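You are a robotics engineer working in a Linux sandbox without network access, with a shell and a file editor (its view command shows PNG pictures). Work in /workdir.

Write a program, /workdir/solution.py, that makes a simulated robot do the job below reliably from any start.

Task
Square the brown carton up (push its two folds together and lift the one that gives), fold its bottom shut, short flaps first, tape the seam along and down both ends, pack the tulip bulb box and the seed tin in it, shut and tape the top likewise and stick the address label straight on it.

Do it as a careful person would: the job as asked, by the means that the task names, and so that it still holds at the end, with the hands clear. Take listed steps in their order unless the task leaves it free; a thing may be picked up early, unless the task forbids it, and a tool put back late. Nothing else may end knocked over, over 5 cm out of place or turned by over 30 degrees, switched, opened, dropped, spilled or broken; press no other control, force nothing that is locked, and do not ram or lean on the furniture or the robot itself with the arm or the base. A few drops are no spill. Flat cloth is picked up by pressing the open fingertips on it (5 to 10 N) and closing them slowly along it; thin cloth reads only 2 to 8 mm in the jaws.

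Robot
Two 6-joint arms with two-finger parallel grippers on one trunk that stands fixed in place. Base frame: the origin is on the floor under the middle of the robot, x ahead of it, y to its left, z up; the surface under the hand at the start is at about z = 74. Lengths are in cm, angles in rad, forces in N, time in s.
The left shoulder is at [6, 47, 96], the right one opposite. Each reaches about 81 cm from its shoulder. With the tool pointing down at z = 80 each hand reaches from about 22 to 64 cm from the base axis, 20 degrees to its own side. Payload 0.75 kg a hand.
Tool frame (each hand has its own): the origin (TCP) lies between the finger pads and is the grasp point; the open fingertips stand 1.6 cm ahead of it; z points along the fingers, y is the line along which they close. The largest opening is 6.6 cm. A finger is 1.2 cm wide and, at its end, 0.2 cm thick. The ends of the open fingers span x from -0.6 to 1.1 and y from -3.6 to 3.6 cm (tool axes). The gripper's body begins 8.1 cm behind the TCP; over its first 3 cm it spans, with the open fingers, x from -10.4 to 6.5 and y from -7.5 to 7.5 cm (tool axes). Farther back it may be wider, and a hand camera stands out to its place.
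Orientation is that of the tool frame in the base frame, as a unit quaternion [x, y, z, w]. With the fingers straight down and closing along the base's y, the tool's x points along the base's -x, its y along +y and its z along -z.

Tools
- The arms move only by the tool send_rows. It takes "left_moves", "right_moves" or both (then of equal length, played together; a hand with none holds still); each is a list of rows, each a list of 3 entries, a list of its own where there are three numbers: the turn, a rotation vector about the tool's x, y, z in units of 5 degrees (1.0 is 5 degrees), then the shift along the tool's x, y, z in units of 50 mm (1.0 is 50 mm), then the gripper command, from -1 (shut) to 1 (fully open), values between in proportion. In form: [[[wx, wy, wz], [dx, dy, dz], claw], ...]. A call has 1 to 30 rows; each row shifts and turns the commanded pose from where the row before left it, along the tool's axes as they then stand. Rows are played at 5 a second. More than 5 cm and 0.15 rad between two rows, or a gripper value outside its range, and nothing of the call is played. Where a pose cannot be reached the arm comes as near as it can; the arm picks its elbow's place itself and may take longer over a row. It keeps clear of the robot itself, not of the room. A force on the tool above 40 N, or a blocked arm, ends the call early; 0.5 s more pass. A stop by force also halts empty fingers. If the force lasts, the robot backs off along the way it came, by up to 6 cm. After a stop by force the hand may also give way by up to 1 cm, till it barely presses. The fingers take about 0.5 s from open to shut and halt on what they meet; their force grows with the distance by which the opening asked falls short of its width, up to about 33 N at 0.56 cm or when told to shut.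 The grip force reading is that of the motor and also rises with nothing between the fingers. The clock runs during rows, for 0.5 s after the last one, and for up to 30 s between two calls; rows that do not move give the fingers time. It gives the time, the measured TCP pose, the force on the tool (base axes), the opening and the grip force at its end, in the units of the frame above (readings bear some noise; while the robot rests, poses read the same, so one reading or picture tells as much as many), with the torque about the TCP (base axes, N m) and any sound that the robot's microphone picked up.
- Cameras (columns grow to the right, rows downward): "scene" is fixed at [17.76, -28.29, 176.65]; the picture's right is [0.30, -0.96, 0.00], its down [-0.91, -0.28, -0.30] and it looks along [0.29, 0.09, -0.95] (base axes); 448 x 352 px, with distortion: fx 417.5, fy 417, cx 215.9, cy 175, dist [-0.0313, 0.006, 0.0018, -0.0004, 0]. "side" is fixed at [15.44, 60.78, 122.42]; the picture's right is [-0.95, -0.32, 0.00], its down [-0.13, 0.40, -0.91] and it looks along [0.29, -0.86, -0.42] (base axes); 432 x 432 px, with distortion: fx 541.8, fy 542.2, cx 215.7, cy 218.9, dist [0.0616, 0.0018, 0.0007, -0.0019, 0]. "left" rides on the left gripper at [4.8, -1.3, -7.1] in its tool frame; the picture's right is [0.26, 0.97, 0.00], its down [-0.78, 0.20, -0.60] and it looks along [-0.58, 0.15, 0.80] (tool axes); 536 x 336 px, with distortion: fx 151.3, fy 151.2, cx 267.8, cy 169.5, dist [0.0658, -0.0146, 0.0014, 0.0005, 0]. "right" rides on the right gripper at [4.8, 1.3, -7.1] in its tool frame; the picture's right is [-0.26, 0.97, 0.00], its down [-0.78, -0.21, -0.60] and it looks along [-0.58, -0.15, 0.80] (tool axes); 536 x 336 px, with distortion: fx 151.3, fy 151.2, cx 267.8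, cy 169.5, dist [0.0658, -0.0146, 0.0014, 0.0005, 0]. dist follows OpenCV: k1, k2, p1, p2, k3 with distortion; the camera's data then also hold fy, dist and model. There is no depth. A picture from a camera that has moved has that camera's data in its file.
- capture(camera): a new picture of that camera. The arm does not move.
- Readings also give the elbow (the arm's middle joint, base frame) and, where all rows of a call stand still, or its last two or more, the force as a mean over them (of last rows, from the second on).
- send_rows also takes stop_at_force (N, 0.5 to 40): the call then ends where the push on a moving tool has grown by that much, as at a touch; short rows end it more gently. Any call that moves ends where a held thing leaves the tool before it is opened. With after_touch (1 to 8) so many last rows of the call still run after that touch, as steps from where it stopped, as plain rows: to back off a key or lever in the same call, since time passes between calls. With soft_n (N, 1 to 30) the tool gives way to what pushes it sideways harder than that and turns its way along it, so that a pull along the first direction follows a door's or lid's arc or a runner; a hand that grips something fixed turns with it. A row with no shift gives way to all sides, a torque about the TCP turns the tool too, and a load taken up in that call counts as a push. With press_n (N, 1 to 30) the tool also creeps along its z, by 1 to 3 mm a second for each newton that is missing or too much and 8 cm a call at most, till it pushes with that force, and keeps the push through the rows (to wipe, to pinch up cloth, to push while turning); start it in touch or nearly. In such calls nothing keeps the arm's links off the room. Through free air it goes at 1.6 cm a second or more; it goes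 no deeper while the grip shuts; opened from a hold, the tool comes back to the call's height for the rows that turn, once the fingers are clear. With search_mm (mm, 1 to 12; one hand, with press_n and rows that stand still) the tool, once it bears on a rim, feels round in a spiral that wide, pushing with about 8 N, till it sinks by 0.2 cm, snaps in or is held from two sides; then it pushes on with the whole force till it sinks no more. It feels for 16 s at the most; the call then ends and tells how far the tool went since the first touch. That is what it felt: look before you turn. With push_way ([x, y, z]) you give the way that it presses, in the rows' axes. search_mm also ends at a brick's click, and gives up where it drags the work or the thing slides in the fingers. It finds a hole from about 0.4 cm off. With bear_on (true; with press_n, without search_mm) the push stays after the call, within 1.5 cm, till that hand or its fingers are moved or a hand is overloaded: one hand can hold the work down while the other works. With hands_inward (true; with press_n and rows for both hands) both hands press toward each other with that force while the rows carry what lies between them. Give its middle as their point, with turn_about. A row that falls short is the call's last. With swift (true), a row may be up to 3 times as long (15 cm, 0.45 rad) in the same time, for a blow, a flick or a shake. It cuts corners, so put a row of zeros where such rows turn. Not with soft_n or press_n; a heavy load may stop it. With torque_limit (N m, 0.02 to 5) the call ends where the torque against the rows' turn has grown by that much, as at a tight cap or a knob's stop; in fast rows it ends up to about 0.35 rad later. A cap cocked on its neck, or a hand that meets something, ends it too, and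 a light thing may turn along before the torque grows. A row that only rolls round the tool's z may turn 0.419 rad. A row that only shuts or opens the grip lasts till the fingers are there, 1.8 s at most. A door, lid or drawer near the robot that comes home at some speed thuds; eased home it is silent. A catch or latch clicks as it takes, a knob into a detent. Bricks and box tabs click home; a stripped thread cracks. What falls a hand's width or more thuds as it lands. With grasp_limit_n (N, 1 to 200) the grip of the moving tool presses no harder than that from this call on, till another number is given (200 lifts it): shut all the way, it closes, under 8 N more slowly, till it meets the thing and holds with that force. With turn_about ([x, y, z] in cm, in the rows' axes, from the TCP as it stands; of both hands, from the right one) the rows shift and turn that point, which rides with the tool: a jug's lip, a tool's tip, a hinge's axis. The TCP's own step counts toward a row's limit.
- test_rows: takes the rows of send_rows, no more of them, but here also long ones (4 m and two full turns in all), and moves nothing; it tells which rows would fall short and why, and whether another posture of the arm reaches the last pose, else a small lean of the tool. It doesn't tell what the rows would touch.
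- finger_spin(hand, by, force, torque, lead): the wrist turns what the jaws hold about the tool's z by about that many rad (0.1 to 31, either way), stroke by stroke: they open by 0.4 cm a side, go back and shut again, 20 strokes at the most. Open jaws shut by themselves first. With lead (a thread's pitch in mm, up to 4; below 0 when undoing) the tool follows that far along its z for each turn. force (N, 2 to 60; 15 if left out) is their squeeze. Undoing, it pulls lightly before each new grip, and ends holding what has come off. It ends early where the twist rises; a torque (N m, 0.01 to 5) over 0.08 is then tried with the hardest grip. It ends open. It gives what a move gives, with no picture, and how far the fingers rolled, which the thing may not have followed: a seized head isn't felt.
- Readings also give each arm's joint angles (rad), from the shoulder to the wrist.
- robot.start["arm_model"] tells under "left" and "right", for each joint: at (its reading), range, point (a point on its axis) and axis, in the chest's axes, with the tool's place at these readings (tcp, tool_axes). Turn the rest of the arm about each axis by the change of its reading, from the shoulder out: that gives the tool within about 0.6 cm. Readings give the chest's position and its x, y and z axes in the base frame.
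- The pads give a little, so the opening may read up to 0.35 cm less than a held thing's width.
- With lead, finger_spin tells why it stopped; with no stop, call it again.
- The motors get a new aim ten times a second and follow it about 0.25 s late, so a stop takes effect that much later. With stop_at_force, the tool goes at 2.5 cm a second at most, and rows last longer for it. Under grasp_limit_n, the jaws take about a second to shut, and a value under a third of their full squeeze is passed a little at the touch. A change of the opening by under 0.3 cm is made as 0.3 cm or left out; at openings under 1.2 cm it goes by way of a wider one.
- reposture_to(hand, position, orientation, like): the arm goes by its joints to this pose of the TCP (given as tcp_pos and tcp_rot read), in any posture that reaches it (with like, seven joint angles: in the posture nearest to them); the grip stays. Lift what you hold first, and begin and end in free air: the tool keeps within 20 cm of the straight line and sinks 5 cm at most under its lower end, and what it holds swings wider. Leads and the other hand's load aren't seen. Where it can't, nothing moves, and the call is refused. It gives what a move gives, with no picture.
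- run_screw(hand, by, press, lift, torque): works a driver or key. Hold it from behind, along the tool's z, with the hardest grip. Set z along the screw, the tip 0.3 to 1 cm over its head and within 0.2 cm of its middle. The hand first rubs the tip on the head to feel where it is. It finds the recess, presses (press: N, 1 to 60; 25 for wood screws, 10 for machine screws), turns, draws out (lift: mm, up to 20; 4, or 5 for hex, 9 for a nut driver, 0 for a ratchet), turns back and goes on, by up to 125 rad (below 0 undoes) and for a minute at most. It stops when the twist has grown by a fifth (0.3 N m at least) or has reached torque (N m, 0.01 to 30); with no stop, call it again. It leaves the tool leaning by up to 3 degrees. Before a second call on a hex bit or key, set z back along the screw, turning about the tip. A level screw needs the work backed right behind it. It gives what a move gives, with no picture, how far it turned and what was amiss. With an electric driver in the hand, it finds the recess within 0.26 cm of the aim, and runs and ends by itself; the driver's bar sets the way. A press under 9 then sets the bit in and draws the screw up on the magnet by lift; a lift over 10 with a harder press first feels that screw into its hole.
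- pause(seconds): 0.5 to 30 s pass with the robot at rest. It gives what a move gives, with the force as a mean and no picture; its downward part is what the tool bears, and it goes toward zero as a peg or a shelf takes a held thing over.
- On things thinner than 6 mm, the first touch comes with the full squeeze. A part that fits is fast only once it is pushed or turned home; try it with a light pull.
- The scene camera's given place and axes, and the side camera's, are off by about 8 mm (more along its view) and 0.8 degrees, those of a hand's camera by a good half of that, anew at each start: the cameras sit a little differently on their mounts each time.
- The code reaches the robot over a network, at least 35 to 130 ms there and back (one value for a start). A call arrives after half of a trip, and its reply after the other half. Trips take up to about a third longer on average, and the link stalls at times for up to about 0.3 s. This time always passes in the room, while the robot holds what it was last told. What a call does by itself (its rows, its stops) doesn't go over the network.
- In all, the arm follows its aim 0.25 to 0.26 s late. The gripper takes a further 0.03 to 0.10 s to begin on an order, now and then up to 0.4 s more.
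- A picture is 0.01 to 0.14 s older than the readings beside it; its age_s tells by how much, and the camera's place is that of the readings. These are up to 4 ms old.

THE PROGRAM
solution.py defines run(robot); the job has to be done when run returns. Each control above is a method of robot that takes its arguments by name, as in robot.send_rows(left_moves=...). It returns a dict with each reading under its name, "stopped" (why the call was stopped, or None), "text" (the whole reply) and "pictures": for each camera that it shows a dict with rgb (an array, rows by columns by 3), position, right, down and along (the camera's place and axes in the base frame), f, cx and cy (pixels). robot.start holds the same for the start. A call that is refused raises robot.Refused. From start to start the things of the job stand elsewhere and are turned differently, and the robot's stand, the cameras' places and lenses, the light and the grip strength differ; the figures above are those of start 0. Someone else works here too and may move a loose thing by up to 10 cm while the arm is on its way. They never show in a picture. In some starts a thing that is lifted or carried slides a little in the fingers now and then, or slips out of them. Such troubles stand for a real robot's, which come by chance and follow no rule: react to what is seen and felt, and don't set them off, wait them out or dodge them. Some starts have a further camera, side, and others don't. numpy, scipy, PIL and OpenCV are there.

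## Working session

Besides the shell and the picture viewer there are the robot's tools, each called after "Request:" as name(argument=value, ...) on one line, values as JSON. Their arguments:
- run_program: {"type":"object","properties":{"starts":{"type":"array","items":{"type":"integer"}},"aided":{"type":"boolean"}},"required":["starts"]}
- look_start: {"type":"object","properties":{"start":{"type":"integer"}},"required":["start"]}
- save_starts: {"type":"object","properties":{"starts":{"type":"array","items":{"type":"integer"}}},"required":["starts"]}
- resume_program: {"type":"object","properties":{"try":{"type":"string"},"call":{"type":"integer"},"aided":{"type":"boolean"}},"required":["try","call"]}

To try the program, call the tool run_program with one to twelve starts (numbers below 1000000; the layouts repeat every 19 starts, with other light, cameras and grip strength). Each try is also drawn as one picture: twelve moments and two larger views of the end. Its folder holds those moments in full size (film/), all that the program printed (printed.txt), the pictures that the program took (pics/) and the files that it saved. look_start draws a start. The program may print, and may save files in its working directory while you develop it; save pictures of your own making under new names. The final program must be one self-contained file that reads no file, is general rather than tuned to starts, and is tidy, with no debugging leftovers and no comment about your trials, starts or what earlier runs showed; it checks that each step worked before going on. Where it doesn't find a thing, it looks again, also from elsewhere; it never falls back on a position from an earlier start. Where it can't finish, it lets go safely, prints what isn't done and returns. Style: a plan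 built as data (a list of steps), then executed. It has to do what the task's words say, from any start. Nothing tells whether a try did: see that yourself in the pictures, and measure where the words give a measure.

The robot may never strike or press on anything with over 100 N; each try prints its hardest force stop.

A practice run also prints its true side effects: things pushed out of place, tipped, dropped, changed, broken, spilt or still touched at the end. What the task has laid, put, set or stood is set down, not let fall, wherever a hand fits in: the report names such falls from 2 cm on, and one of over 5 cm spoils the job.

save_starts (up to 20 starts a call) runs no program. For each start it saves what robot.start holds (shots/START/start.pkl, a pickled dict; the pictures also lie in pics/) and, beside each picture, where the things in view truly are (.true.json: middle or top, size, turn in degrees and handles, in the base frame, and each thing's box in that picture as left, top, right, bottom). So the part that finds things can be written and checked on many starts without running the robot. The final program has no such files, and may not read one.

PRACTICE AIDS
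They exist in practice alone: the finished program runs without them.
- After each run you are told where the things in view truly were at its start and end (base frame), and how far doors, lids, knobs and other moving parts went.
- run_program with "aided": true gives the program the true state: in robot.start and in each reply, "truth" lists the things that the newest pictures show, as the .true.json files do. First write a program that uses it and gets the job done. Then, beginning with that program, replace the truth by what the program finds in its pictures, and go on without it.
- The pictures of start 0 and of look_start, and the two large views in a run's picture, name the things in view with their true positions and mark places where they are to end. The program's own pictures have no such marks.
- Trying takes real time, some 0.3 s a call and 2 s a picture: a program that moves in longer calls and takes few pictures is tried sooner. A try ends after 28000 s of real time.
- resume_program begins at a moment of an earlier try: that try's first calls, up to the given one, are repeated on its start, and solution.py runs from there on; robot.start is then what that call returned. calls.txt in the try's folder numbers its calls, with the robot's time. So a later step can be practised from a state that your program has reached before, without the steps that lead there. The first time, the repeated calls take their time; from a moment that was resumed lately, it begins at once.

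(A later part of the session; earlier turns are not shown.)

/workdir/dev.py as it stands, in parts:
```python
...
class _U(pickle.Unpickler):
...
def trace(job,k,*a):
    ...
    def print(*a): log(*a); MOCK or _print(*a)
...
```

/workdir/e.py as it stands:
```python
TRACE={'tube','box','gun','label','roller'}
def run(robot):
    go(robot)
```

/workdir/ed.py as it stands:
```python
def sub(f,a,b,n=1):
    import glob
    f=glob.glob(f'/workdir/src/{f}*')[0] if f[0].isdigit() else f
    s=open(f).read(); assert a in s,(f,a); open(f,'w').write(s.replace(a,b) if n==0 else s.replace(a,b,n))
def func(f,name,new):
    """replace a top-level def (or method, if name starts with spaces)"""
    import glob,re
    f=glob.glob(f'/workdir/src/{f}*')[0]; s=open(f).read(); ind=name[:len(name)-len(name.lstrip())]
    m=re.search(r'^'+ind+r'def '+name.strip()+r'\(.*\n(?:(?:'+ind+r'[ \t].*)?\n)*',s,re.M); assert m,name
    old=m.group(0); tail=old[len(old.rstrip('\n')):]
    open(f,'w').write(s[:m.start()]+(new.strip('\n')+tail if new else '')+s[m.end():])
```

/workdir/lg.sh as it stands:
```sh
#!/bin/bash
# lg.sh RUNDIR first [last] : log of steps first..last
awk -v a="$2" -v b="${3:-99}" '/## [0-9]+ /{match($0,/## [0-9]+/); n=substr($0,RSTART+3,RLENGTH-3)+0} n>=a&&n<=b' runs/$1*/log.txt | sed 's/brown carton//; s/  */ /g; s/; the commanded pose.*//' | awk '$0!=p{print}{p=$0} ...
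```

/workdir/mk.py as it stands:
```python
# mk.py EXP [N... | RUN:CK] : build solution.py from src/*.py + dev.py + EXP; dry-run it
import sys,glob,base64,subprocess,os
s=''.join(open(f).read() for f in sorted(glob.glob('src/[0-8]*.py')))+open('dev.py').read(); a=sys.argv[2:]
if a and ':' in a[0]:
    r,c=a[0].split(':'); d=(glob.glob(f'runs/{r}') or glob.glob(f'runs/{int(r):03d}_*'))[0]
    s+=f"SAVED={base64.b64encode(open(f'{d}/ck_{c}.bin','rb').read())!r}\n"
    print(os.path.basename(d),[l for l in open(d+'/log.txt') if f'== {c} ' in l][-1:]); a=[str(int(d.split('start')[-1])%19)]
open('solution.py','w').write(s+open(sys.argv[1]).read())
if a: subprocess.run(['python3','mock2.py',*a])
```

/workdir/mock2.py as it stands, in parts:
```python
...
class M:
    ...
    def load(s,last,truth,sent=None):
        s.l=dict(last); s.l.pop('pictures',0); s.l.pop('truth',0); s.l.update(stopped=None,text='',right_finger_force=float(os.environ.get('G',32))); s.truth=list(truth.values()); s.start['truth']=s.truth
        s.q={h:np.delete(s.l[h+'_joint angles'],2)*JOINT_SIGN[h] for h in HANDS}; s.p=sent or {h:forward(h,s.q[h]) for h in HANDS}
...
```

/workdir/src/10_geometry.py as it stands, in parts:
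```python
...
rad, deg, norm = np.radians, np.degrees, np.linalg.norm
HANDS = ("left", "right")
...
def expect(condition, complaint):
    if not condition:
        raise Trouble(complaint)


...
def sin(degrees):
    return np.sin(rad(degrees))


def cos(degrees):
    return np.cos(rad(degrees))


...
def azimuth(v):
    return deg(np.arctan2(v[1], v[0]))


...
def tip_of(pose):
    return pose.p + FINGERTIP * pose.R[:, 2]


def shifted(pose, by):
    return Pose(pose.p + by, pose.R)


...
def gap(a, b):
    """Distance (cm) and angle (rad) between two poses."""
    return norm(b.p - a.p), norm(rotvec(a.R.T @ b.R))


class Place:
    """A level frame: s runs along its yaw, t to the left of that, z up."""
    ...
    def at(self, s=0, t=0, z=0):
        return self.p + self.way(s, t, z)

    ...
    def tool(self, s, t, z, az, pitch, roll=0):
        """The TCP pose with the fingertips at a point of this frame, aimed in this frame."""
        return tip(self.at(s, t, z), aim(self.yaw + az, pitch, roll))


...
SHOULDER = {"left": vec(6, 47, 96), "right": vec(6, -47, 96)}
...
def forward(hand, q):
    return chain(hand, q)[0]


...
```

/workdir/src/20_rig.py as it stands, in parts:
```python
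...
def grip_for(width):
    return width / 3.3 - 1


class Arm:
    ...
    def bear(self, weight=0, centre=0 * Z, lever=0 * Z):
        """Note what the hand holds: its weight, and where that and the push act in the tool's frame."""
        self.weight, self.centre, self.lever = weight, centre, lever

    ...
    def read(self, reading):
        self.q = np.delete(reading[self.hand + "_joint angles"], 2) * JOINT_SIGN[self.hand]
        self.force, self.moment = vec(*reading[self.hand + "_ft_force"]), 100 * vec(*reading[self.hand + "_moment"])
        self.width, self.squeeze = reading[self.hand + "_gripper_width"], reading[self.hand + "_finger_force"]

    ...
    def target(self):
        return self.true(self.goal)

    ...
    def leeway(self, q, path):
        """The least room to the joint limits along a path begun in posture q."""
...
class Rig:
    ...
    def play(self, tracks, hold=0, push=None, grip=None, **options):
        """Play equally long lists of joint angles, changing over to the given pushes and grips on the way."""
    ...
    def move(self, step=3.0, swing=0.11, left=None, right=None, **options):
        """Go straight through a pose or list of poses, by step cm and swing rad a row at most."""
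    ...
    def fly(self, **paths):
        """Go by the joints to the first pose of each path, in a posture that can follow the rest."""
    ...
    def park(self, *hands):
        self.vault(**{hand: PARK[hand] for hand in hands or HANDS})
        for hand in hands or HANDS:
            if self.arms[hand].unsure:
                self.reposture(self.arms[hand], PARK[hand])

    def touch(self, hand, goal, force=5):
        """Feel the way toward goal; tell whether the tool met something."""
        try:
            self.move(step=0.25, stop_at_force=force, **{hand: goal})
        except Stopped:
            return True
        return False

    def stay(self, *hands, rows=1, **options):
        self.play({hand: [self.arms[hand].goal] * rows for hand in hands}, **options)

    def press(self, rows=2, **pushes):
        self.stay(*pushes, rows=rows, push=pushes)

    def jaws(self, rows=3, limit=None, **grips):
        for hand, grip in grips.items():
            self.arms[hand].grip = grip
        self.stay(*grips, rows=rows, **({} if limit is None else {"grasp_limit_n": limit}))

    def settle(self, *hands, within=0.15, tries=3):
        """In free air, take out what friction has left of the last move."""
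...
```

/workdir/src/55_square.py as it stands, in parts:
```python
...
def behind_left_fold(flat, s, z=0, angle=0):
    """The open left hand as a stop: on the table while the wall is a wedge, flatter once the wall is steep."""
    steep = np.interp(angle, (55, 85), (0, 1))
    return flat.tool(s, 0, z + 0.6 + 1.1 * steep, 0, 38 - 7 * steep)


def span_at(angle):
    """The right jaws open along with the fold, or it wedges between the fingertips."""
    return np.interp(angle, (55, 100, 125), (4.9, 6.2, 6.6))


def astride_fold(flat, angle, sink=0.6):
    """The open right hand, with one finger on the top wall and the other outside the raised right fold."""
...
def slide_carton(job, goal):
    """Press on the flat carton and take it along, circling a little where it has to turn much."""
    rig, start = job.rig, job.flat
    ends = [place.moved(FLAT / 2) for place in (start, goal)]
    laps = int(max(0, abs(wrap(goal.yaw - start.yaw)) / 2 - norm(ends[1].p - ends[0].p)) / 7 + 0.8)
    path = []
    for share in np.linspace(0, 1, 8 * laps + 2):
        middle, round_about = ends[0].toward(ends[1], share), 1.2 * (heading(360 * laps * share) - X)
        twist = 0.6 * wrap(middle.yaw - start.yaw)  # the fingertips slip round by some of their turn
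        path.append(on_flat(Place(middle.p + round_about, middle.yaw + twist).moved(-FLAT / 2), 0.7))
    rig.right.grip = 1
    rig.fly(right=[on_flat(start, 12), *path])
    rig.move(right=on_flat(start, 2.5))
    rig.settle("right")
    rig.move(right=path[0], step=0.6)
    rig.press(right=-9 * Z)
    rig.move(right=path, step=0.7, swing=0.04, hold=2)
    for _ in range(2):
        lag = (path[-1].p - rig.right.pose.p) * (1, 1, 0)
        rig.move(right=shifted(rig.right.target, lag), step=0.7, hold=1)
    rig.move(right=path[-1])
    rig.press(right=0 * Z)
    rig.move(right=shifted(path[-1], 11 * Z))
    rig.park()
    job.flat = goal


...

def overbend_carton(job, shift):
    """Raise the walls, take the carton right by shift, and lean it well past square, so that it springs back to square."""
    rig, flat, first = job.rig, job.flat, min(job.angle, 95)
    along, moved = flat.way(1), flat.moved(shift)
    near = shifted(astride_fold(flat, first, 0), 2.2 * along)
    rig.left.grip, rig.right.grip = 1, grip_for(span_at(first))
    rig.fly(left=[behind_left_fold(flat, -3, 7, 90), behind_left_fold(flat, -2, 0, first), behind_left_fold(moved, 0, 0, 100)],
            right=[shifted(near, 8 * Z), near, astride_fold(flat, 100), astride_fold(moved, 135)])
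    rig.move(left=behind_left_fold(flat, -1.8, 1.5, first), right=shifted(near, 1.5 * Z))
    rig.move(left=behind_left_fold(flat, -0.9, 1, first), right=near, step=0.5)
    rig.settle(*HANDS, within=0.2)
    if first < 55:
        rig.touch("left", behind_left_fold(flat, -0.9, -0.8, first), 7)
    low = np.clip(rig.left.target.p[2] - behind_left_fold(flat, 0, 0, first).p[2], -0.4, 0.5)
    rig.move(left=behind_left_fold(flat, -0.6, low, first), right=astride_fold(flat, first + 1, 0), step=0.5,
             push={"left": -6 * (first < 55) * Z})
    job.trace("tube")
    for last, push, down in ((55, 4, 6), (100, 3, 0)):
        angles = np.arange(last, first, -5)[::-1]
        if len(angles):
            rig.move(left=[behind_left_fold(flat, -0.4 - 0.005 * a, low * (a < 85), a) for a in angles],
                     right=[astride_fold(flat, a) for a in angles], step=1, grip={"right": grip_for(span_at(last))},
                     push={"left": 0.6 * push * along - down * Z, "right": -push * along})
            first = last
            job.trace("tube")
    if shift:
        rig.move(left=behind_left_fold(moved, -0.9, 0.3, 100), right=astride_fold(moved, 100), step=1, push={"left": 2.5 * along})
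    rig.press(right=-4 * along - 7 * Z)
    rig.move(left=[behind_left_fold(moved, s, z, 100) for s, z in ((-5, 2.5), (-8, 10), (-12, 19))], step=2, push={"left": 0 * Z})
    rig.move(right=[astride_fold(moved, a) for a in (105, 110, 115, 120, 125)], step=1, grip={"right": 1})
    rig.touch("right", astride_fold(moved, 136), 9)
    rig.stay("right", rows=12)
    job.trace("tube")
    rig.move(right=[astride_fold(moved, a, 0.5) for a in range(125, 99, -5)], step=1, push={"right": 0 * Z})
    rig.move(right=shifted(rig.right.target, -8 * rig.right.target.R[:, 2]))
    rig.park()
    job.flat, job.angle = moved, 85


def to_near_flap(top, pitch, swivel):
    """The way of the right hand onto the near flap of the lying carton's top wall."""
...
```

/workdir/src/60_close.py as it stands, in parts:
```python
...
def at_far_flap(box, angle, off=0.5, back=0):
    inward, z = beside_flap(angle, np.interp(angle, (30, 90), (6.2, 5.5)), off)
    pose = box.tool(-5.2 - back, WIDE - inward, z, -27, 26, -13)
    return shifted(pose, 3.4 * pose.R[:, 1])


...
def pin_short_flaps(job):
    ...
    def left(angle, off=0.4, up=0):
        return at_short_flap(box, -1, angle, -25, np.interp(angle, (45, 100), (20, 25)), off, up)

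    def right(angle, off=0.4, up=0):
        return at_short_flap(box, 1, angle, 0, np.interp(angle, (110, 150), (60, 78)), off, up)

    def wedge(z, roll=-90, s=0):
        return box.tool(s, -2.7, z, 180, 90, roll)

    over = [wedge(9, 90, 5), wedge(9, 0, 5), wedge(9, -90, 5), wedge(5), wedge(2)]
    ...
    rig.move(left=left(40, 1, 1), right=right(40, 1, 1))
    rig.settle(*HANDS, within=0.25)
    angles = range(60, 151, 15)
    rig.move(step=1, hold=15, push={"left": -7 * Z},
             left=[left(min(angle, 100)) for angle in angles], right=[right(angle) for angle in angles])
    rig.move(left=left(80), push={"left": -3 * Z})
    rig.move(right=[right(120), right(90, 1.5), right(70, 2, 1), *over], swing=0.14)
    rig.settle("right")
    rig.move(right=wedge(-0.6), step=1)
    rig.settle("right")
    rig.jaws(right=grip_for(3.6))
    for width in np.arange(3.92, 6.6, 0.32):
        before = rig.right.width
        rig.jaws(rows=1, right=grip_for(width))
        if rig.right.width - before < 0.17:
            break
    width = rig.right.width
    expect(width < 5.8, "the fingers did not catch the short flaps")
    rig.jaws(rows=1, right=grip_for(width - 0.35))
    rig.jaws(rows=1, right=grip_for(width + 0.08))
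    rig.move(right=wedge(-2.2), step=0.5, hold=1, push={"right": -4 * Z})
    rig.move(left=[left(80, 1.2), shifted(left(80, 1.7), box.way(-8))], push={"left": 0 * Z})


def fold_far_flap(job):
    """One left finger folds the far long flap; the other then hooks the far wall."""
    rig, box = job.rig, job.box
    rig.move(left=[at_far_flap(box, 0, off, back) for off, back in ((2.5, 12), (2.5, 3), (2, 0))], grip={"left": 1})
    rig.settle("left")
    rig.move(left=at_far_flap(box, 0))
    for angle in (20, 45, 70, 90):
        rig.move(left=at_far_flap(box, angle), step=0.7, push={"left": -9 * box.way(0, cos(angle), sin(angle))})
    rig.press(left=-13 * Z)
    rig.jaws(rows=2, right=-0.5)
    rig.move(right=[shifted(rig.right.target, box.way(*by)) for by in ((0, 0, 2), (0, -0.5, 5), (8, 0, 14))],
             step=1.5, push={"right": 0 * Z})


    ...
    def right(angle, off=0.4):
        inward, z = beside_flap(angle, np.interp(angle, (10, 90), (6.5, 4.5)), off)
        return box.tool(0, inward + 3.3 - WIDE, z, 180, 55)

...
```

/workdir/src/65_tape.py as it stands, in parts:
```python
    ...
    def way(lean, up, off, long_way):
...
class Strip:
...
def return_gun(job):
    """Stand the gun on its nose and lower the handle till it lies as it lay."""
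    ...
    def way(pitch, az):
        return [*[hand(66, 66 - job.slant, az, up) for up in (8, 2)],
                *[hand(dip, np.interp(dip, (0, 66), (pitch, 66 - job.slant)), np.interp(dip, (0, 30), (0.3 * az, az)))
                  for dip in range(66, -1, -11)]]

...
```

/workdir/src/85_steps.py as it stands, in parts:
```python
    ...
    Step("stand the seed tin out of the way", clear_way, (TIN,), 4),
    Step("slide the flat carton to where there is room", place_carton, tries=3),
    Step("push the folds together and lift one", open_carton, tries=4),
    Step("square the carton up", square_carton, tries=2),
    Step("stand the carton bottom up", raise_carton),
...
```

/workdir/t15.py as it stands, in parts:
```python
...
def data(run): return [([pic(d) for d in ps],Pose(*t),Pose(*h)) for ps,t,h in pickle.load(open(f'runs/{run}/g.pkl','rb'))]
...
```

```bash
cd /workdir && python3 - <<'E'
from ed import *
sub('60','''        return box.tool(s, -2.7, z, 180, 90, roll)
''','''        return box.tool(s, -2.7, z + 0.4 * sin(120 * job.attempt), 180, 90, roll)
''')
sub('60','rig.move(right=wedge(-0.6), step=1)','rig.move(right=wedge(-0.1), step=1)')
sub('60','expect(width < 5.8,','expect(width < 6.15,')
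sub('60','rig.move(right=wedge(-2.2), step=0.5, hold=1, push={"right": -4 * Z})','rig.move(right=wedge(-1.4), step=0.5, hold=1, push={"right": -4 * Z})  # any deeper, the hand blocks the far flap')
sub('60','''        rig.move(left=at_far_flap(box, angle), step=0.7, push={"left": -9 * box.way(0, cos(angle), sin(angle))})
''','''        rig.move(left=at_far_flap(box, angle), step=0.7, push={"left": -9 * box.way(0, cos(angle), sin(angle))})
        expect(angle < 70 or gap(rig.left.pose, rig.left.target)[0] < 2.6, "the far flap is jammed")
''')
func('85','let_go','''
def back_off(rig, arm):
    """Take the load off the fingers, whether they squeeze or spread, and draw them back."""
    if arm.grip < grip_for(arm.width - 0.15):
        rig.jaws(**{arm.hand: 1})
    elif grip_for(arm.width) < arm.grip < 1:
        rig.jaws(**{arm.hand: grip_for(arm.width / 2)})
    back = shifted(arm.target, 2 * Z - 5 * arm.target.R[:, 2])
    if not arm.parked and arm.leeway(arm.goal, [arm.target, back]) > 0:
        rig.move(**{arm.hand: back}, step=1.5)


def let_go(job, hands):
    """Stop pushing, lay the gun down and take the hands clear; tell whether that worked."""
    rig = job.rig
    for _ in range(3):
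        try:
            if job.held and rig.right.width > 1.5:
                return_gun(job)
            job.held = None
            rig.right.bear()
            rig.play({hand: [rig.arms[hand].q] * 3 for hand in hands}, push=dict.fromkeys(hands, 0 * Z))
            for hand in hands:
                back_off(rig, rig.arms[hand])
            rig.park(*hands)
            return True
        except Trouble as trouble:
            print(f"Trouble with letting go: {trouble}")
    return False
''')
E
cat src/65_tape.py
```

```text
# ---------------------------------------------------------------- taping

def lifting_way(job, dip):
    """The way onto the gun's handle, up, round to where the gun points outward, and to the carton's right end."""
    gun, home, hanging = job.gun, job.places["gun"], held_pose(*HELD)
    facing, outward = gun.yaw + 90 - 90 * job.gun_side, azimuth(home.p - SHOULDER["right"])

    def way(lean, up, off, long_way):
        by = wrap(outward + off - facing)
        by -= long_way * np.copysign(360, by)
        lifting = [Pose(gun.at(1 + s, 0, 1 + z), aim(facing, pitch)) for s, z, pitch in ((0, 20, 90 - lean), (0, 0, 90 - lean), (2, 14, 85 - lean))]
        turning = [Pose(gun.moved(6).toward(home.moved(7), share).at(z=up), aim(facing + share * by, 70 - abs(lean) / 2))
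                   for share in np.linspace(0, 1, 7)]
        return [*lifting, *turning, Pose(home.at(10, 0, 33), aim(outward + off, 15)),
                *[with_gun(hanging, job.box, *stage) for stage in ((22, 4, -15, -6), (18, 3, -10, -6))]]

    def clear(way):
        noses = [pose.p + far * (job.gun_side * cos(dip) * np.cross(pose.R[:, 1], Z) - sin(dip) * Z)
                 for pose, far in product(way[4:-3], (14, NOSE))]
        return min(job.clearance(hand_points(way[:3]), gun) + 1, job.clearance(vec(*noses), gun) - 3)

    return best_way(job.rig.right, (way(*how) for how in product((0, 25, -25), (31, 26), (45, 60, 30), (0, 1))), clear=clear)


def take_gun(job):
    """Pinch the handle from above, lift it so that the gun swings down in the pinch, and show it to the cameras."""
    rig, path = job.rig, lifting_way(job, 52)
    rig.right.grip = 1
    rig.fly(right=path)
    rig.move(right=shifted(path[1], 3 * Z))
    rig.settle("right")
    rig.move(right=path[1], step=1)
    rig.jaws(rows=5, limit=200, right=-1)
    expect(1.8 < rig.right.width < 2.8, "the fingers missed the tape gun's handle")
    rig.move(right=path[2:-3], step=2.5, push={"right": GUN_WEIGHT * Z})
    rig.right.push = 0 * Z
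    job.hold_gun(held_pose(*HELD))
    dip = deg(np.arccos(min(PAD_GRIP * rig.right.squeeze / (GUN_WEIGHT * GUN_CENTRE[0]), 0.75)))
    pitch = dip - HELD[0]
    for _ in range(3):
        rig.move(right=[Pose(path[-3].p, aim(azimuth(path[-3].R[:, 2]), pitch)), *path[-2:]], step=2.5, hold=2)
        job.find_gun_in_hand()
        pitch -= 0.5 * (HELD[0] - job.slant)
        if job.slant > HELD[0] - 3:
            break
        rig.move(right=path[-2], step=2.5)


def gun_over(box, s, z, lean, t=0):
    """The gun's pose with the roller's middle at a point over the seam; it leans back by lean."""
    R = box.R @ turn(Y, -lean) @ np.column_stack([-Z, -X, Y])
    return Pose(box.at(s, t, z) - R @ ROLLER, R)


def with_gun(held, box, *stage):
    gun = gun_over(box, *stage)
    R = gun.R @ held.R.T
    return Pose(gun.p - R @ held.p, R)


class Strip:
    """Lays one strip: up the left end, along the seam, down the right end. Each 2 cm that stick are heard to rip."""

    WALL, TOP = LONG + CARD / 2 + ROLLER_RADIUS, CARD / 2 + ROLLER_RADIUS
    APPROACH = (20, 6, -20, -6), (8, 6, -15, -8), (-12, 5, -8, -8), (-15.5, 3, -5, -6)

    def __init__(self, job):
        self.job, self.rig, self.box = job, job.rig, job.box
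        self.stage, self.width = (-15, -5, 0), job.rig.right.width
        self.line = self.side = 0.0  # where the seam has been felt to be, and how far the arm has to aim off it

    def hand(self, *stage):
        return with_gun(self.job.held, self.box, *stage)

    @property
    def roller(self):
        pose = self.rig.right.pose
        return self.box.local(pose.p + pose.R @ self.rig.right.lever)

    @property
    def lag(self):
        """How far the roller has given way, told by how far the handle has forced the jaws apart."""
        return np.interp(self.rig.right.width - self.width, (0.01, 0.04, 0.8), (0.6, 1.7, 7.5))

    def roll(self, s, z, lean, along=0, down=0, step=0.7, **options):
        """Move the roller, keeping it over the seam and pushing with these forces; give the number of rips."""
        stages = np.linspace(self.stage, (s, z, lean), int(abs(lean - self.stage[2]) / 6) + 2)[1:]
        self.stage, self.rig.heard = stages[-1], ""
        self.rig.move(right=[self.hand(*stage, self.line + self.side) for stage in stages], step=step,
                      push={"right": self.box.way(along, 0, -down)}, **options)
        self.side = np.clip(self.side + 0.5 * (self.line - self.roller[1]), -1.2, 1.2)
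        self.job.trace("roller")
        return self.rig.heard.count("rip")

    def stick(self, stage, onward, off, along=0, down=0):
        """Roll on to a stage; where nothing rips, roll a little onward, then lift off and feel for the seam to either side."""
        if self.roll(*stage, along, down):
            return
        stage, middle = vec(*stage) + (*onward, 0), self.line
        for by in (-1.9, 1.9, -3.6, 3.6, None):
            if self.roll(*stage, 1.3 * along, 1.3 * down, hold=1):
                return
            expect(by and "snap" not in self.rig.heard, "the tape does not stick")
            for self.line in (self.line, middle + by):
                self.roll(*stage + (*off, 0))

    def start(self):
        arm = self.rig.right
        self.rig.move(step=2.5, right=[self.hand(*stage) for stage in (*self.APPROACH, (-15.5, -2, 0, -2), self.stage)])
        for self.line in (0, -1.8, 1.8):
            self.roll(-14, -5, -2, step=1.5)
            self.rig.settle("right", within=0.2)
            self.roll(-self.WALL - 0.5, -5, -2)
            bite, rips, free = 2.2, 0, arm.moment  # the gun gives way in the pinch
            for z in (-5, -4.5, -3.7, -2.6, -1.2):
                rips += self.roll(bite - self.WALL, z, 1, 5, hold=int(not rips))
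                force = abs((arm.moment - free) @ arm.pose.R[:, 2]) / arm.lever[0]
                bite += np.clip(0.5 * (5 - force), 0, 0.8) * (not rips)
            rips += self.roll(0.8 - self.WALL, -0.3, -2, 2)
            if rips:
                break
            self.roll(-14, -1, -2)
        expect(rips > 1, "the tape did not stick to the left end")
        for s in (0.6 - self.WALL, -9):
            self.roll(s, self.TOP + 0.6, -4)

    def run_along(self):
        """The left hand makes way only once the tape has taken on both flaps."""
        force = 9
        self.roll(-9.4, self.TOP - 0.2, -4, 0, force, hold=1)
        expect(self.roller[2] > self.TOP - 1.2, "the roller is not on the carton")
        for s in np.linspace(-7.1, 6.7, 6):
            self.stick((s, self.TOP - 0.2, -6), (0.6, 0), (0, 1.2), 1, force)
            expect(self.lag < 3, "the roller has stuck")
            force = np.clip(force + 0.5 * (6 - self.rig.right.force[2]), 5, 16)
            if self.job.holding == across_seam:
                hold_carton(self.job, beside_seam, grip=-1)
        self.roll(9.4, self.TOP - 0.2, -6, 1, force)
        self.roll(10, self.TOP + 0.3, -8)
        self.roll(self.WALL + 1.5, self.TOP + 1, -70, step=2.5)

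    def finish(self):
        z = self.lag - 1.3
        self.roll(self.WALL + 1.7, z, -90, step=2)
        self.stick((self.WALL, z, -90), (-0.4, -0.5), (1.8, 0), -6)
        for z in np.arange(self.stage[1] - 0.6, -6, -0.6):
            ripped = self.roll(self.stage[0], z, -90, -7)
            if self.roller[2] - self.lag < (-3.1 if ripped else -5):
                break
        for lean in (-50, -40, -32, -24, -16):
            self.roll(self.WALL, -4.3, lean, -4, step=2)
            if "snap" in self.rig.heard:
                break
        self.rig.move(right=self.hand(self.WALL + 6, -3, lean), step=1.5, push={"right": 0 * Z})
        expect("snap" in self.rig.heard, "the blade did not cut the tape")

    def withdraw(self):
        """Take the gun off the carton from wherever it is."""
        stages = [stage for stage in self.APPROACH[::-1] if stage[0] > min(self.roller[0], 20) - 7]
        self.rig.move(right=[self.hand(*stage) for stage in stages], step=2, push={"right": 0 * Z})


def return_gun(job):
    """Stand the gun on its nose and lower the handle till it lies as it lay."""
    rig, gun = job.rig, job.places["gun"]
    reach = (NOSE - job.held.R[:, 0] @ (PINCH * Z - job.held.p)) * X

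    def hand(dip, pitch, az, up=0):
        pinch = gun.at(NOSE) + (up + 0.8 * sin(dip)) * Z - aim(gun.yaw + az, dip - 90) @ reach
        R = aim(gun.yaw + az, pitch)
        return Pose(pinch - PINCH * R[:, 2], R)

    def way(pitch, az):
        return [*[hand(66, 66 - job.slant, az, up) for up in (8, 2)],
                *[hand(dip, np.interp(dip, (0, 66), (pitch, 66 - job.slant)), np.interp(dip, (0, 30), (0.3 * az, az)))
                  for dip in range(66, -1, -11)]]

    Strip(job).withdraw()
    path = best_way(rig.right, (way(pitch, az) for az in (0, 15, 30) for pitch in (70, 52, 90)), onward=True)
    rig.move(right=path[:2], step=2.5)
    rig.settle("right", within=0.3)
    job.trace("gun")
    rig.right.bear()
    rig.move(right=path[2:], step=1.5)
    job.trace("gun")
    rig.jaws(rows=4, right=0.6)
    job.held = None
    rig.move(right=shifted(rig.right.target, 14 * Z))
    rig.park("right")
```

```bash
cd /workdir && W=160 ./lg.sh 102_start32 1 7 | grep -v "changed by\|see tulip\|see seed\|l tip .*w 6.[56].*104\|^==" | sed 's/\] \[[^]]*\] F/] F/' | awk '/## 2/{s=1} /## 4/{s=0} !s' | head -60; python3 mk.py e.py 13 4 | tail -4
```

```text
## 1 find the things
 see label (44.1,1.7,0) m=0.96 #57 err [0.1 0.2] 0
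 see tape gun (26.1,-62.8,10) [1] m=0.82 #57 err [1.1 0.6] -0
 see lying carton (30.1,-11.0,-89) [1.6] m=0.95 #57 | c=[ 30. -29.4 74.6] yaw=-90 ez=0.00 a=[1. 0. 0.] front err [0.2 0.3] 0.8
 places {'gun': '(26.1,-62.8,10)', 'flat': '(32.0,-10.0,-71)', 'bottom': '(30.9,-14.7,-76)', 'packing': '(28.7,-6.4,-87)', 'top': '(31.6,-13.3,-79)'} from (30.1
## 4 slide the flat carton to where there is room
 see lying carton (30.1,-11.0,-89) [1.5] m=0.94 #94 | c=[ 30. -29.4 74.6] yaw=-90 ez=0.00 a=[1. 0. 0.] front err [0.2 0.3] 0.8
 [ 103 ['stopped in row 5 (right hand): the force on the tool passed its limit at 40 N (the readings are from after the stop)
Trouble with 'slide the flat carton to where there is room': stopped in row 5 (right hand): the force on the tool passed its limit at 40 N (the readings are fro
## 4 slide the flat carton to where there is room
 see lying carton (30.2,-10.8,-88) [1.5] m=0.91 #111 | c=[ 30.5 -29.3 74.6] yaw=-89 ez=0.00 a=[1. 0.02 0. ] front err [0.2 0.3] 1.0
 see lying carton (29.9,-10.6,-64) [1.9] m=0.97 #126 | front err [0.2 0.3] 0.1
Trouble with 'slide the flat carton to where there is room': the flat carton did not come along
## 4 slide the flat carton to where there is room
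 see lying carton (29.9,-10.6,-64) [1.9] m=0.97 #130 | front err [0.2 0.3] 0.1
 see lying carton (32.5,-9.9,-73) [1.9] m=0.94 #145 | front err [0.2 0.3] 1.0
## 5 push the folds together and lift one
 see lying carton (32.5,-9.9,-73) [1.9] m=0.94 #145 | front err [0.2 0.3] 1.0
 l tip [32.1 -8.7 73.9] err [-0.09 0.14 -0. ] F [-7. 20. 5.] w 0.0
 r tip [ 42.9 -44.1 74.1] err [0.19 1.05 0.66] F [ 9. -19. -2.] w 0.0
 l tip [32.1 -8.7 73.9] err [-0.06 0. 0.02] F [0. 2. 2.] w 0.0
 r tip [ 42.2 -41.7 82.2] err [0.37 1.15 0.83] F [ 2. -5. -2.] w 0.0
 l tip [32.1 -8.7 73.9] err [-0.1 0. -0.01] F [ 2. -4. -2.] w 0.0
 r tip [ 40.1 -34.7 87.8] err [0.21 0.76 0.88] F [ 2. -2. -2.] w 0.0
 see lying carton (31.9,-8.7,-73) [21.8] m=0.90 #173 | c=[ 36.8 -26. 77.1] yaw=-74 ez=0.00 a=[0.96 0.27 0. ] front err [0.2 0.4] 1.0
## 6 square the carton up
 see lying carton (31.9,-8.7,-73) [21.8] m=0.90 #173 | c=[ 36.8 -26. 77.1] yaw=-74 ez=0.00 a=[0.96 0.27 0. ] front err [0.2 0.4] 1.0
 l tip [31.8 -8.1 74.6] err [0.04 0.01 0.22] F [-1. 3. 1.] w 6.58
 r tip [ 41.4 -39.7 79.2] err [ 0.33 -0.3 0.62] F [ 5. -1. -3.] w 4.91
 leftW=21 c=[ 36.6 -25.6 77.1] yaw=-74 ez=0.00 a=[0.96 0.27 0. ]
 l tip [31.8 -8. 74.6] err [ 0.01 -0.13 0.25] F [-0. 1. -1.] w 6.6
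 r tip [ 39.9 -34.8 85.4] err [0.04 0.08 0.67] F [ 4. -1. -2.] w 4.91
 leftW=52 c=[ 35.8 -22.7 80.4] yaw=-74 ez=0.00 a=[0.96 0.27 0. ]
 l tip [31.7 -7.8 75.7] err [-0.01 0.17 -0.07] F [ 2. -1. -4.] w 6.58
 r tip [ 36.7 -24.1 88.1] err [ 0.51 -0.03 0.9 ] F [-4. -5. 1.] w 6.34
 leftT=6 leftW=96 c=[ 34.4 -17.5 82. ] yaw=-74 ez=0.02 a=[0.96 0.28 0. ]
 [ 194 ['stopped in row 3 (right hand): the force on the tool passed its limit at 41 N (the readings are from after the stop)
 l tip [31.9 -8.7 94.7] err [ 0.09 -0.02 0.94] F [ 2. -4. -2.] w 6.58
 r tip [ 39.9 -33.8 86.5] err [-0.13 0.18 0.01] F [ 0. -2. 0.] w 6.6
 leftT=3 leftW=52 c=[ 35.2 -22.5 80.2] yaw=-72 ez=0.00 a=[0.95 0.3 0. ]
 see lying carton (31.4,-9.8,-71) [47.8] m=0.95 #205 | c=[ 36.3 -25.1 79.8] yaw=-72 ez=0.00 a=[0.95 0.31 0. ] front err [0.2 0.3] 0.9
Trouble with 'square the carton up': the carton is not square
## 6 square the carton up
 see lying carton (31.4,-9.8,-71) [47.8] m=0.96 #209 | c=[ 36.3 -25.1 79.8] yaw=-72 ez=0.00 a=[0.95 0.31 0. ] front err [0.2 0.3] 0.9
Trouble with 'square the carton up': the left hand cannot work at [30. -6. 84.]
GAVE UP at 6
13 calls 429 rows 2985 17s {'6.overbend_carton l room6': 0.01, '10.shift_hold l room1': 0.01, '10.shift_hold l room2': 0.01, '12.shift_hold l room2': 0.01, '12.shift_hold l room1': 0.01, '17.shift_carton l stand': 0.7, '20.shift_hold l room1': 0.01, '22.shift_hold l room1': 0.01, '22.tape_seam l room1': 0.01}
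4 calls 407 rows 2927 17s {'7.stand_carton r stand': 0.5, '14.go r gun': 0.4}
```

```bash
cd /workdir && python3 - <<'E'
import numpy as np,cv2,glob
exec(open('src/10_geometry.py').read())
np.set_printoptions(suppress=True,precision=1,linewidth=200,formatter={'float':lambda x:f"{x:5.1f}"})
D=np.load('runs/102_start32/data.npy')
for r in D[((D[:,1]>98)&(D[:,1]<104))|((D[:,1]>188)&(D[:,1]<197))]:
    h=HANDS[int(r[2])]; P,Q=forward(h,r[3:9]),forward(h,r[15:21])
    print(int(r[1]),h[0],tip_of(Q),tip_of(P)-tip_of(Q),deg(r[3:9]),'F',r[21:24],'push',r[27:30])
from PIL import Image
F=sorted(glob.glob('runs/102_start32/pics/2*_scene.png')); print(F)
W=Image.new('RGB',(448*3,352))
for i,f in enumerate(F[-5:-2]): W.paste(Image.open(f),(448*i,0))
W.save('v/a.png')
E
```

```text
99 r [ 30.0 -29.7  76.6] [ -0.2  -0.2   0.1] [ 35.3  15.2 131.8   1.0  34.7  30.7] F [  3.2   1.7  -4.5] push [  0.0   0.0   0.0]
100 r [ 30.0 -29.7  76.6] [  0.1   0.1  -0.1] [ 35.4  15.9 130.9   0.8  35.0  30.2] F [ -3.1  -1.8   1.0] push [  0.0   0.0   0.0]
101 r [ 30.0 -29.7  74.8] [  0.4   0.2   0.4] [ 35.4  18.4 130.8   0.5  32.0  30.5] F [ -5.4  -3.6  24.8] push [  0.0   0.0   0.0]
102 r [ 30.0 -29.7  74.8] [  0.5   0.3   0.4] [ 35.4  18.4 130.8   0.4  31.8  30.7] F [ -4.2  -3.2  33.2] push [  0.0   0.0  -9.0]
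190 l [ 34.0 -19.8  75.7] [  0.2  -0.1   0.9] [-64.9  62.6  61.6  66.9  -8.3 -60.8] F [ -1.2   4.9   3.3] push [  0.7  -2.4   0.0]
190 r [ 39.7 -35.6  88.3] [ -0.1   0.1   0.8] [  9.9   7.7 112.2  16.7  63.5 -19.1] F [  1.6  -1.7   0.0] push [ -0.9   2.9   0.0]
191 r [ 39.7 -35.6  88.3] [ -0.2   0.0   0.8] [  9.8   7.7 112.2  16.6  63.6 -19.1] F [ -0.4  -0.9   0.7] push [ -1.2   3.8  -7.0]
192 l [ 31.0  -9.2  94.4] [ -0.2  -0.1   0.7] [-62.9  23.1  96.9  98.0  -9.5 -90.9] F [  1.4  -3.7  -2.1] push [  0.0   0.0   0.0]
193 r [ 38.1 -30.4  85.8] [  1.2  -3.2   1.2] [ 14.7   9.3 114.2  14.5  57.6 -10.7] F [ -6.4 -22.8  27.1] push [ -1.2   3.8  -7.0]
195 l [ 31.0  -9.2  94.4] [  0.0   0.1   0.7] [-62.7  23.0  97.0  99.6  -9.5 -92.5] F [  1.0  -1.0  -1.9] push [  0.0   0.0   0.0]
196 r [ 39.4 -33.9  86.7] [ -0.1   0.2   0.0] [ 14.7   9.5 114.4  14.1  57.2 -10.4] F [  0.3  -1.5   0.1] push [ -1.2   3.8  -7.0]
['runs/102_start32/pics/200_scene.png', 'runs/102_start32/pics/213_scene.png', 'runs/102_start32/pics/215_scene.png', 'runs/102_start32/pics/217_scene.png', 'runs/102_start32/pics/225_scene.png', 'runs/102_start32/pics/233_scene.png', 'runs/102_start32/pics/237_scene.png']
```

View /workdir/v/a.png

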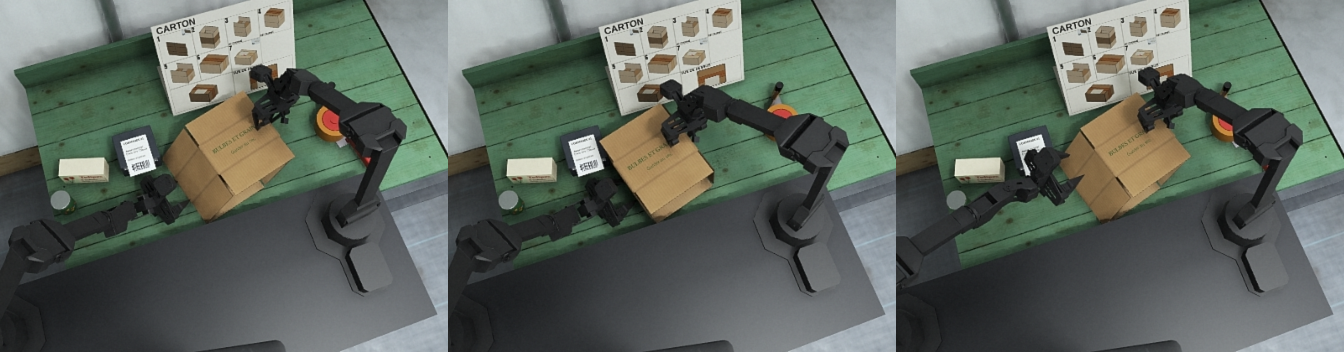

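```bash
cd /workdir && python3 - <<'E'
import numpy as np,cv2,glob
exec(open('src/10_geometry.py').read())
np.set_printoptions(suppress=True,precision=1,linewidth=200,formatter={'float':lambda x:f"{x:3.0f}"})
for f in sorted(glob.glob('runs/102*/data.npy')):
    D=np.load(f); a=D[(D[:,0]==6)&(D[:,2]==1)&(abs(D[:,29]+7)<.01)]; b=D[(D[:,0]==4)&(D[:,2]==1)&(abs(D[:,29]+9)<.01)]
    print(f[14:16],*[r[21:24] for r in a],'| slide',*([round(norm(forward('right',b[0,3:9]).p[:2]-(6,-47))),norm(b[:5,21:24],axis=1)] if len(b) else []))
E
```

```text
20 [ -2  -2   6] [ -2  -2   4] [  1   0   1] | slide 43 [ 28  13  12  12  20]
21 [  3  -0   1] [ -2  -2   5] [ -0  -2   0] | slide 39 [ 25   8   9   8  10]
22 [  4  -1   1] [ -4  -3   1] [  1   1  -2] | slide 48 [ 15   6   9  10   5]
23 [ -3  -4   4] [ -2  -3   3] [  5   4   1] | slide
26 [  3  -0   0] [ -2  -2   2] [ -5  -6  10] [ -5  -5  10] | slide 42 [ 23  25  21  19  22]
29 [  6   1   0] [ -2   0   6] [  2   1  -1] | slide 37 [ 22  23  26  22  21]
30 [  5   0   5] [ -3  -2   3] [ -1  -2  -1] | slide 32 [ 31  26  24  15  30]
31 [ -1  -2   4] [ -2  -2   3] [  1   0  -1] | slide 51 [ 24  11  10  10  15]
32 [ -0  -1   1] [ -6 -23  27] [  0  -2   0] | slide 30 [ 34  39  27  27  26]
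33 [  4  -1   0] [ -2   2   6] [  1  -1  -0] | slide 37 [ 31  18  14  12  18]
34 [  1  -0  -0] [ -0  -1   4] [ -1  -2   2] | slide 44 [ 22  24  24  22  21]
35 [ -2  -2   5] [ -1  -3   2] [  3   1  -1] | slide 45 [ 24   9  11  10  11]
```

```bash
cd /workdir && python3 - <<'E'
from ed import *
sub('55','''    rig.press(right=-9 * Z)
    rig.move(right=path, step=0.7''','''    rig.press(right=np.clip(rig.right.force[2] - 26, -9, 0) * Z)
    rig.move(right=path, step=0.7''')
func('55','overbend_carton','''
def overbend_carton(job, shift):
    """Raise the walls, take the carton right by shift, and lean it well past square, so that it springs back to square."""
    rig, flat, first = job.rig, job.flat, min(job.angle, 95)
    along, moved = flat.way(1), flat.moved(shift)
    near = shifted(astride_fold(flat, first, 0), 2.2 * along)
    outward = azimuth(flat.p - SHOULDER["left"])
    facing = outward + np.copysign(max(abs(flat.yaw - outward), 11), flat.yaw - outward)  # keeps the left wrist bent

    def stop(*stage, by=0):
        return behind_left_fold(Place(flat.at(by), facing), *stage)

    rig.left.grip, rig.right.grip = 1, grip_for(span_at(first))
    rig.fly(left=[stop(-3, 7, 90), stop(-2, 0, first), stop(0, 0, 100, by=shift)],
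            right=[shifted(near, 8 * Z), near, astride_fold(flat, 100), astride_fold(moved, 135)])
    rig.move(left=stop(-1.8, 1.5, first), right=shifted(near, 1.5 * Z))
    rig.move(left=stop(-0.9, 1, first), right=near, step=0.5)
    rig.settle(*HANDS, within=0.2)
    if first < 55:
        rig.touch("left", stop(-0.9, -0.8, first), 7)
    low = np.clip(rig.left.target.p[2] - stop(0, 0, first).p[2], -0.4, 0.5)
    rig.move(left=stop(-0.6, low, first), right=astride_fold(flat, first + 1, 0), step=0.5,
             push={"left": -6 * (first < 55) * Z})
    job.trace("tube")
    for last, push, down in ((55, 4, 6), (100, 3, 0)):
        angles = np.arange(last, first, -5)[::-1]
        if len(angles):
            rig.move(left=[stop(-0.4 - 0.005 * a, low * (a < 85), a) for a in angles],
                     right=[astride_fold(flat, a) for a in angles], step=1, grip={"right": grip_for(span_at(last))},
                     push={"left": 0.6 * push * along - down * Z, "right": -push * along})
            first = last
            job.trace("tube")
    if shift:
        rig.move(left=stop(-0.9, 0.3, 100, by=shift), right=astride_fold(moved, 100), step=1, push={"left": 2.5 * along})
    rig.move(right=astride_fold(moved, 100, 1), hold=1, push={"right": -4 * along - 7 * Z})
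    rig.move(left=[stop(s, z, 100, by=shift) for s, z in ((-5, 2.5), (-8, 10), (-12, 19))], step=2, push={"left": 0 * Z})
    rig.move(right=[astride_fold(moved, a, 0.7) for a in (105, 110, 115, 120, 125)], step=1, grip={"right": 1})
    rig.touch("right", astride_fold(moved, 136), 9)
    rig.stay("right", rows=12)
    job.trace("tube")
    rig.move(right=[astride_fold(moved, a, 0.5) for a in range(125, 99, -5)], step=1, push={"right": 0 * Z})
    rig.move(right=shifted(rig.right.target, -8 * rig.right.target.R[:, 2]))
    rig.park()
    job.flat, job.angle = moved, 85
''')
sub('85','place_carton, tries=3','place_carton, tries=4')
sub('85','open_carton, tries=4','open_carton, tries=5')
sub('85','square_carton, tries=2','square_carton, tries=3')
E
python3 mk.py e.py 13 4 | tail -4
```

```text
13 calls 429 rows 2982 17s {'6.overbend_carton l feeder': 0.1, '10.shift_hold l room1': 0.01, '10.shift_hold l room2': 0.01, '12.shift_hold l room2': 0.01, '12.shift_hold l room1': 0.01, '17.shift_carton l stand': 0.7, '20.shift_hold l room1': 0.01, '22.shift_hold l room1': 0.01, '22.tape_seam l room1': 0.01}
4 calls 407 rows 2927 16s {'7.stand_carton r stand': 0.5, '14.go r gun': 0.4}
```

```bash
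cd /workdir && sed -i 's/abs(flat.yaw - outward), 11)/abs(flat.yaw - outward), 8)/' src/55_square.py && python3 mk.py e.py 13 | tail -4 | cut -c1-100
```

```text
13 calls 429 rows 2985 17s {'6.overbend_carton l feeder': 0.5, '10.shift_hold l room1': 0.01, '10.sh
```

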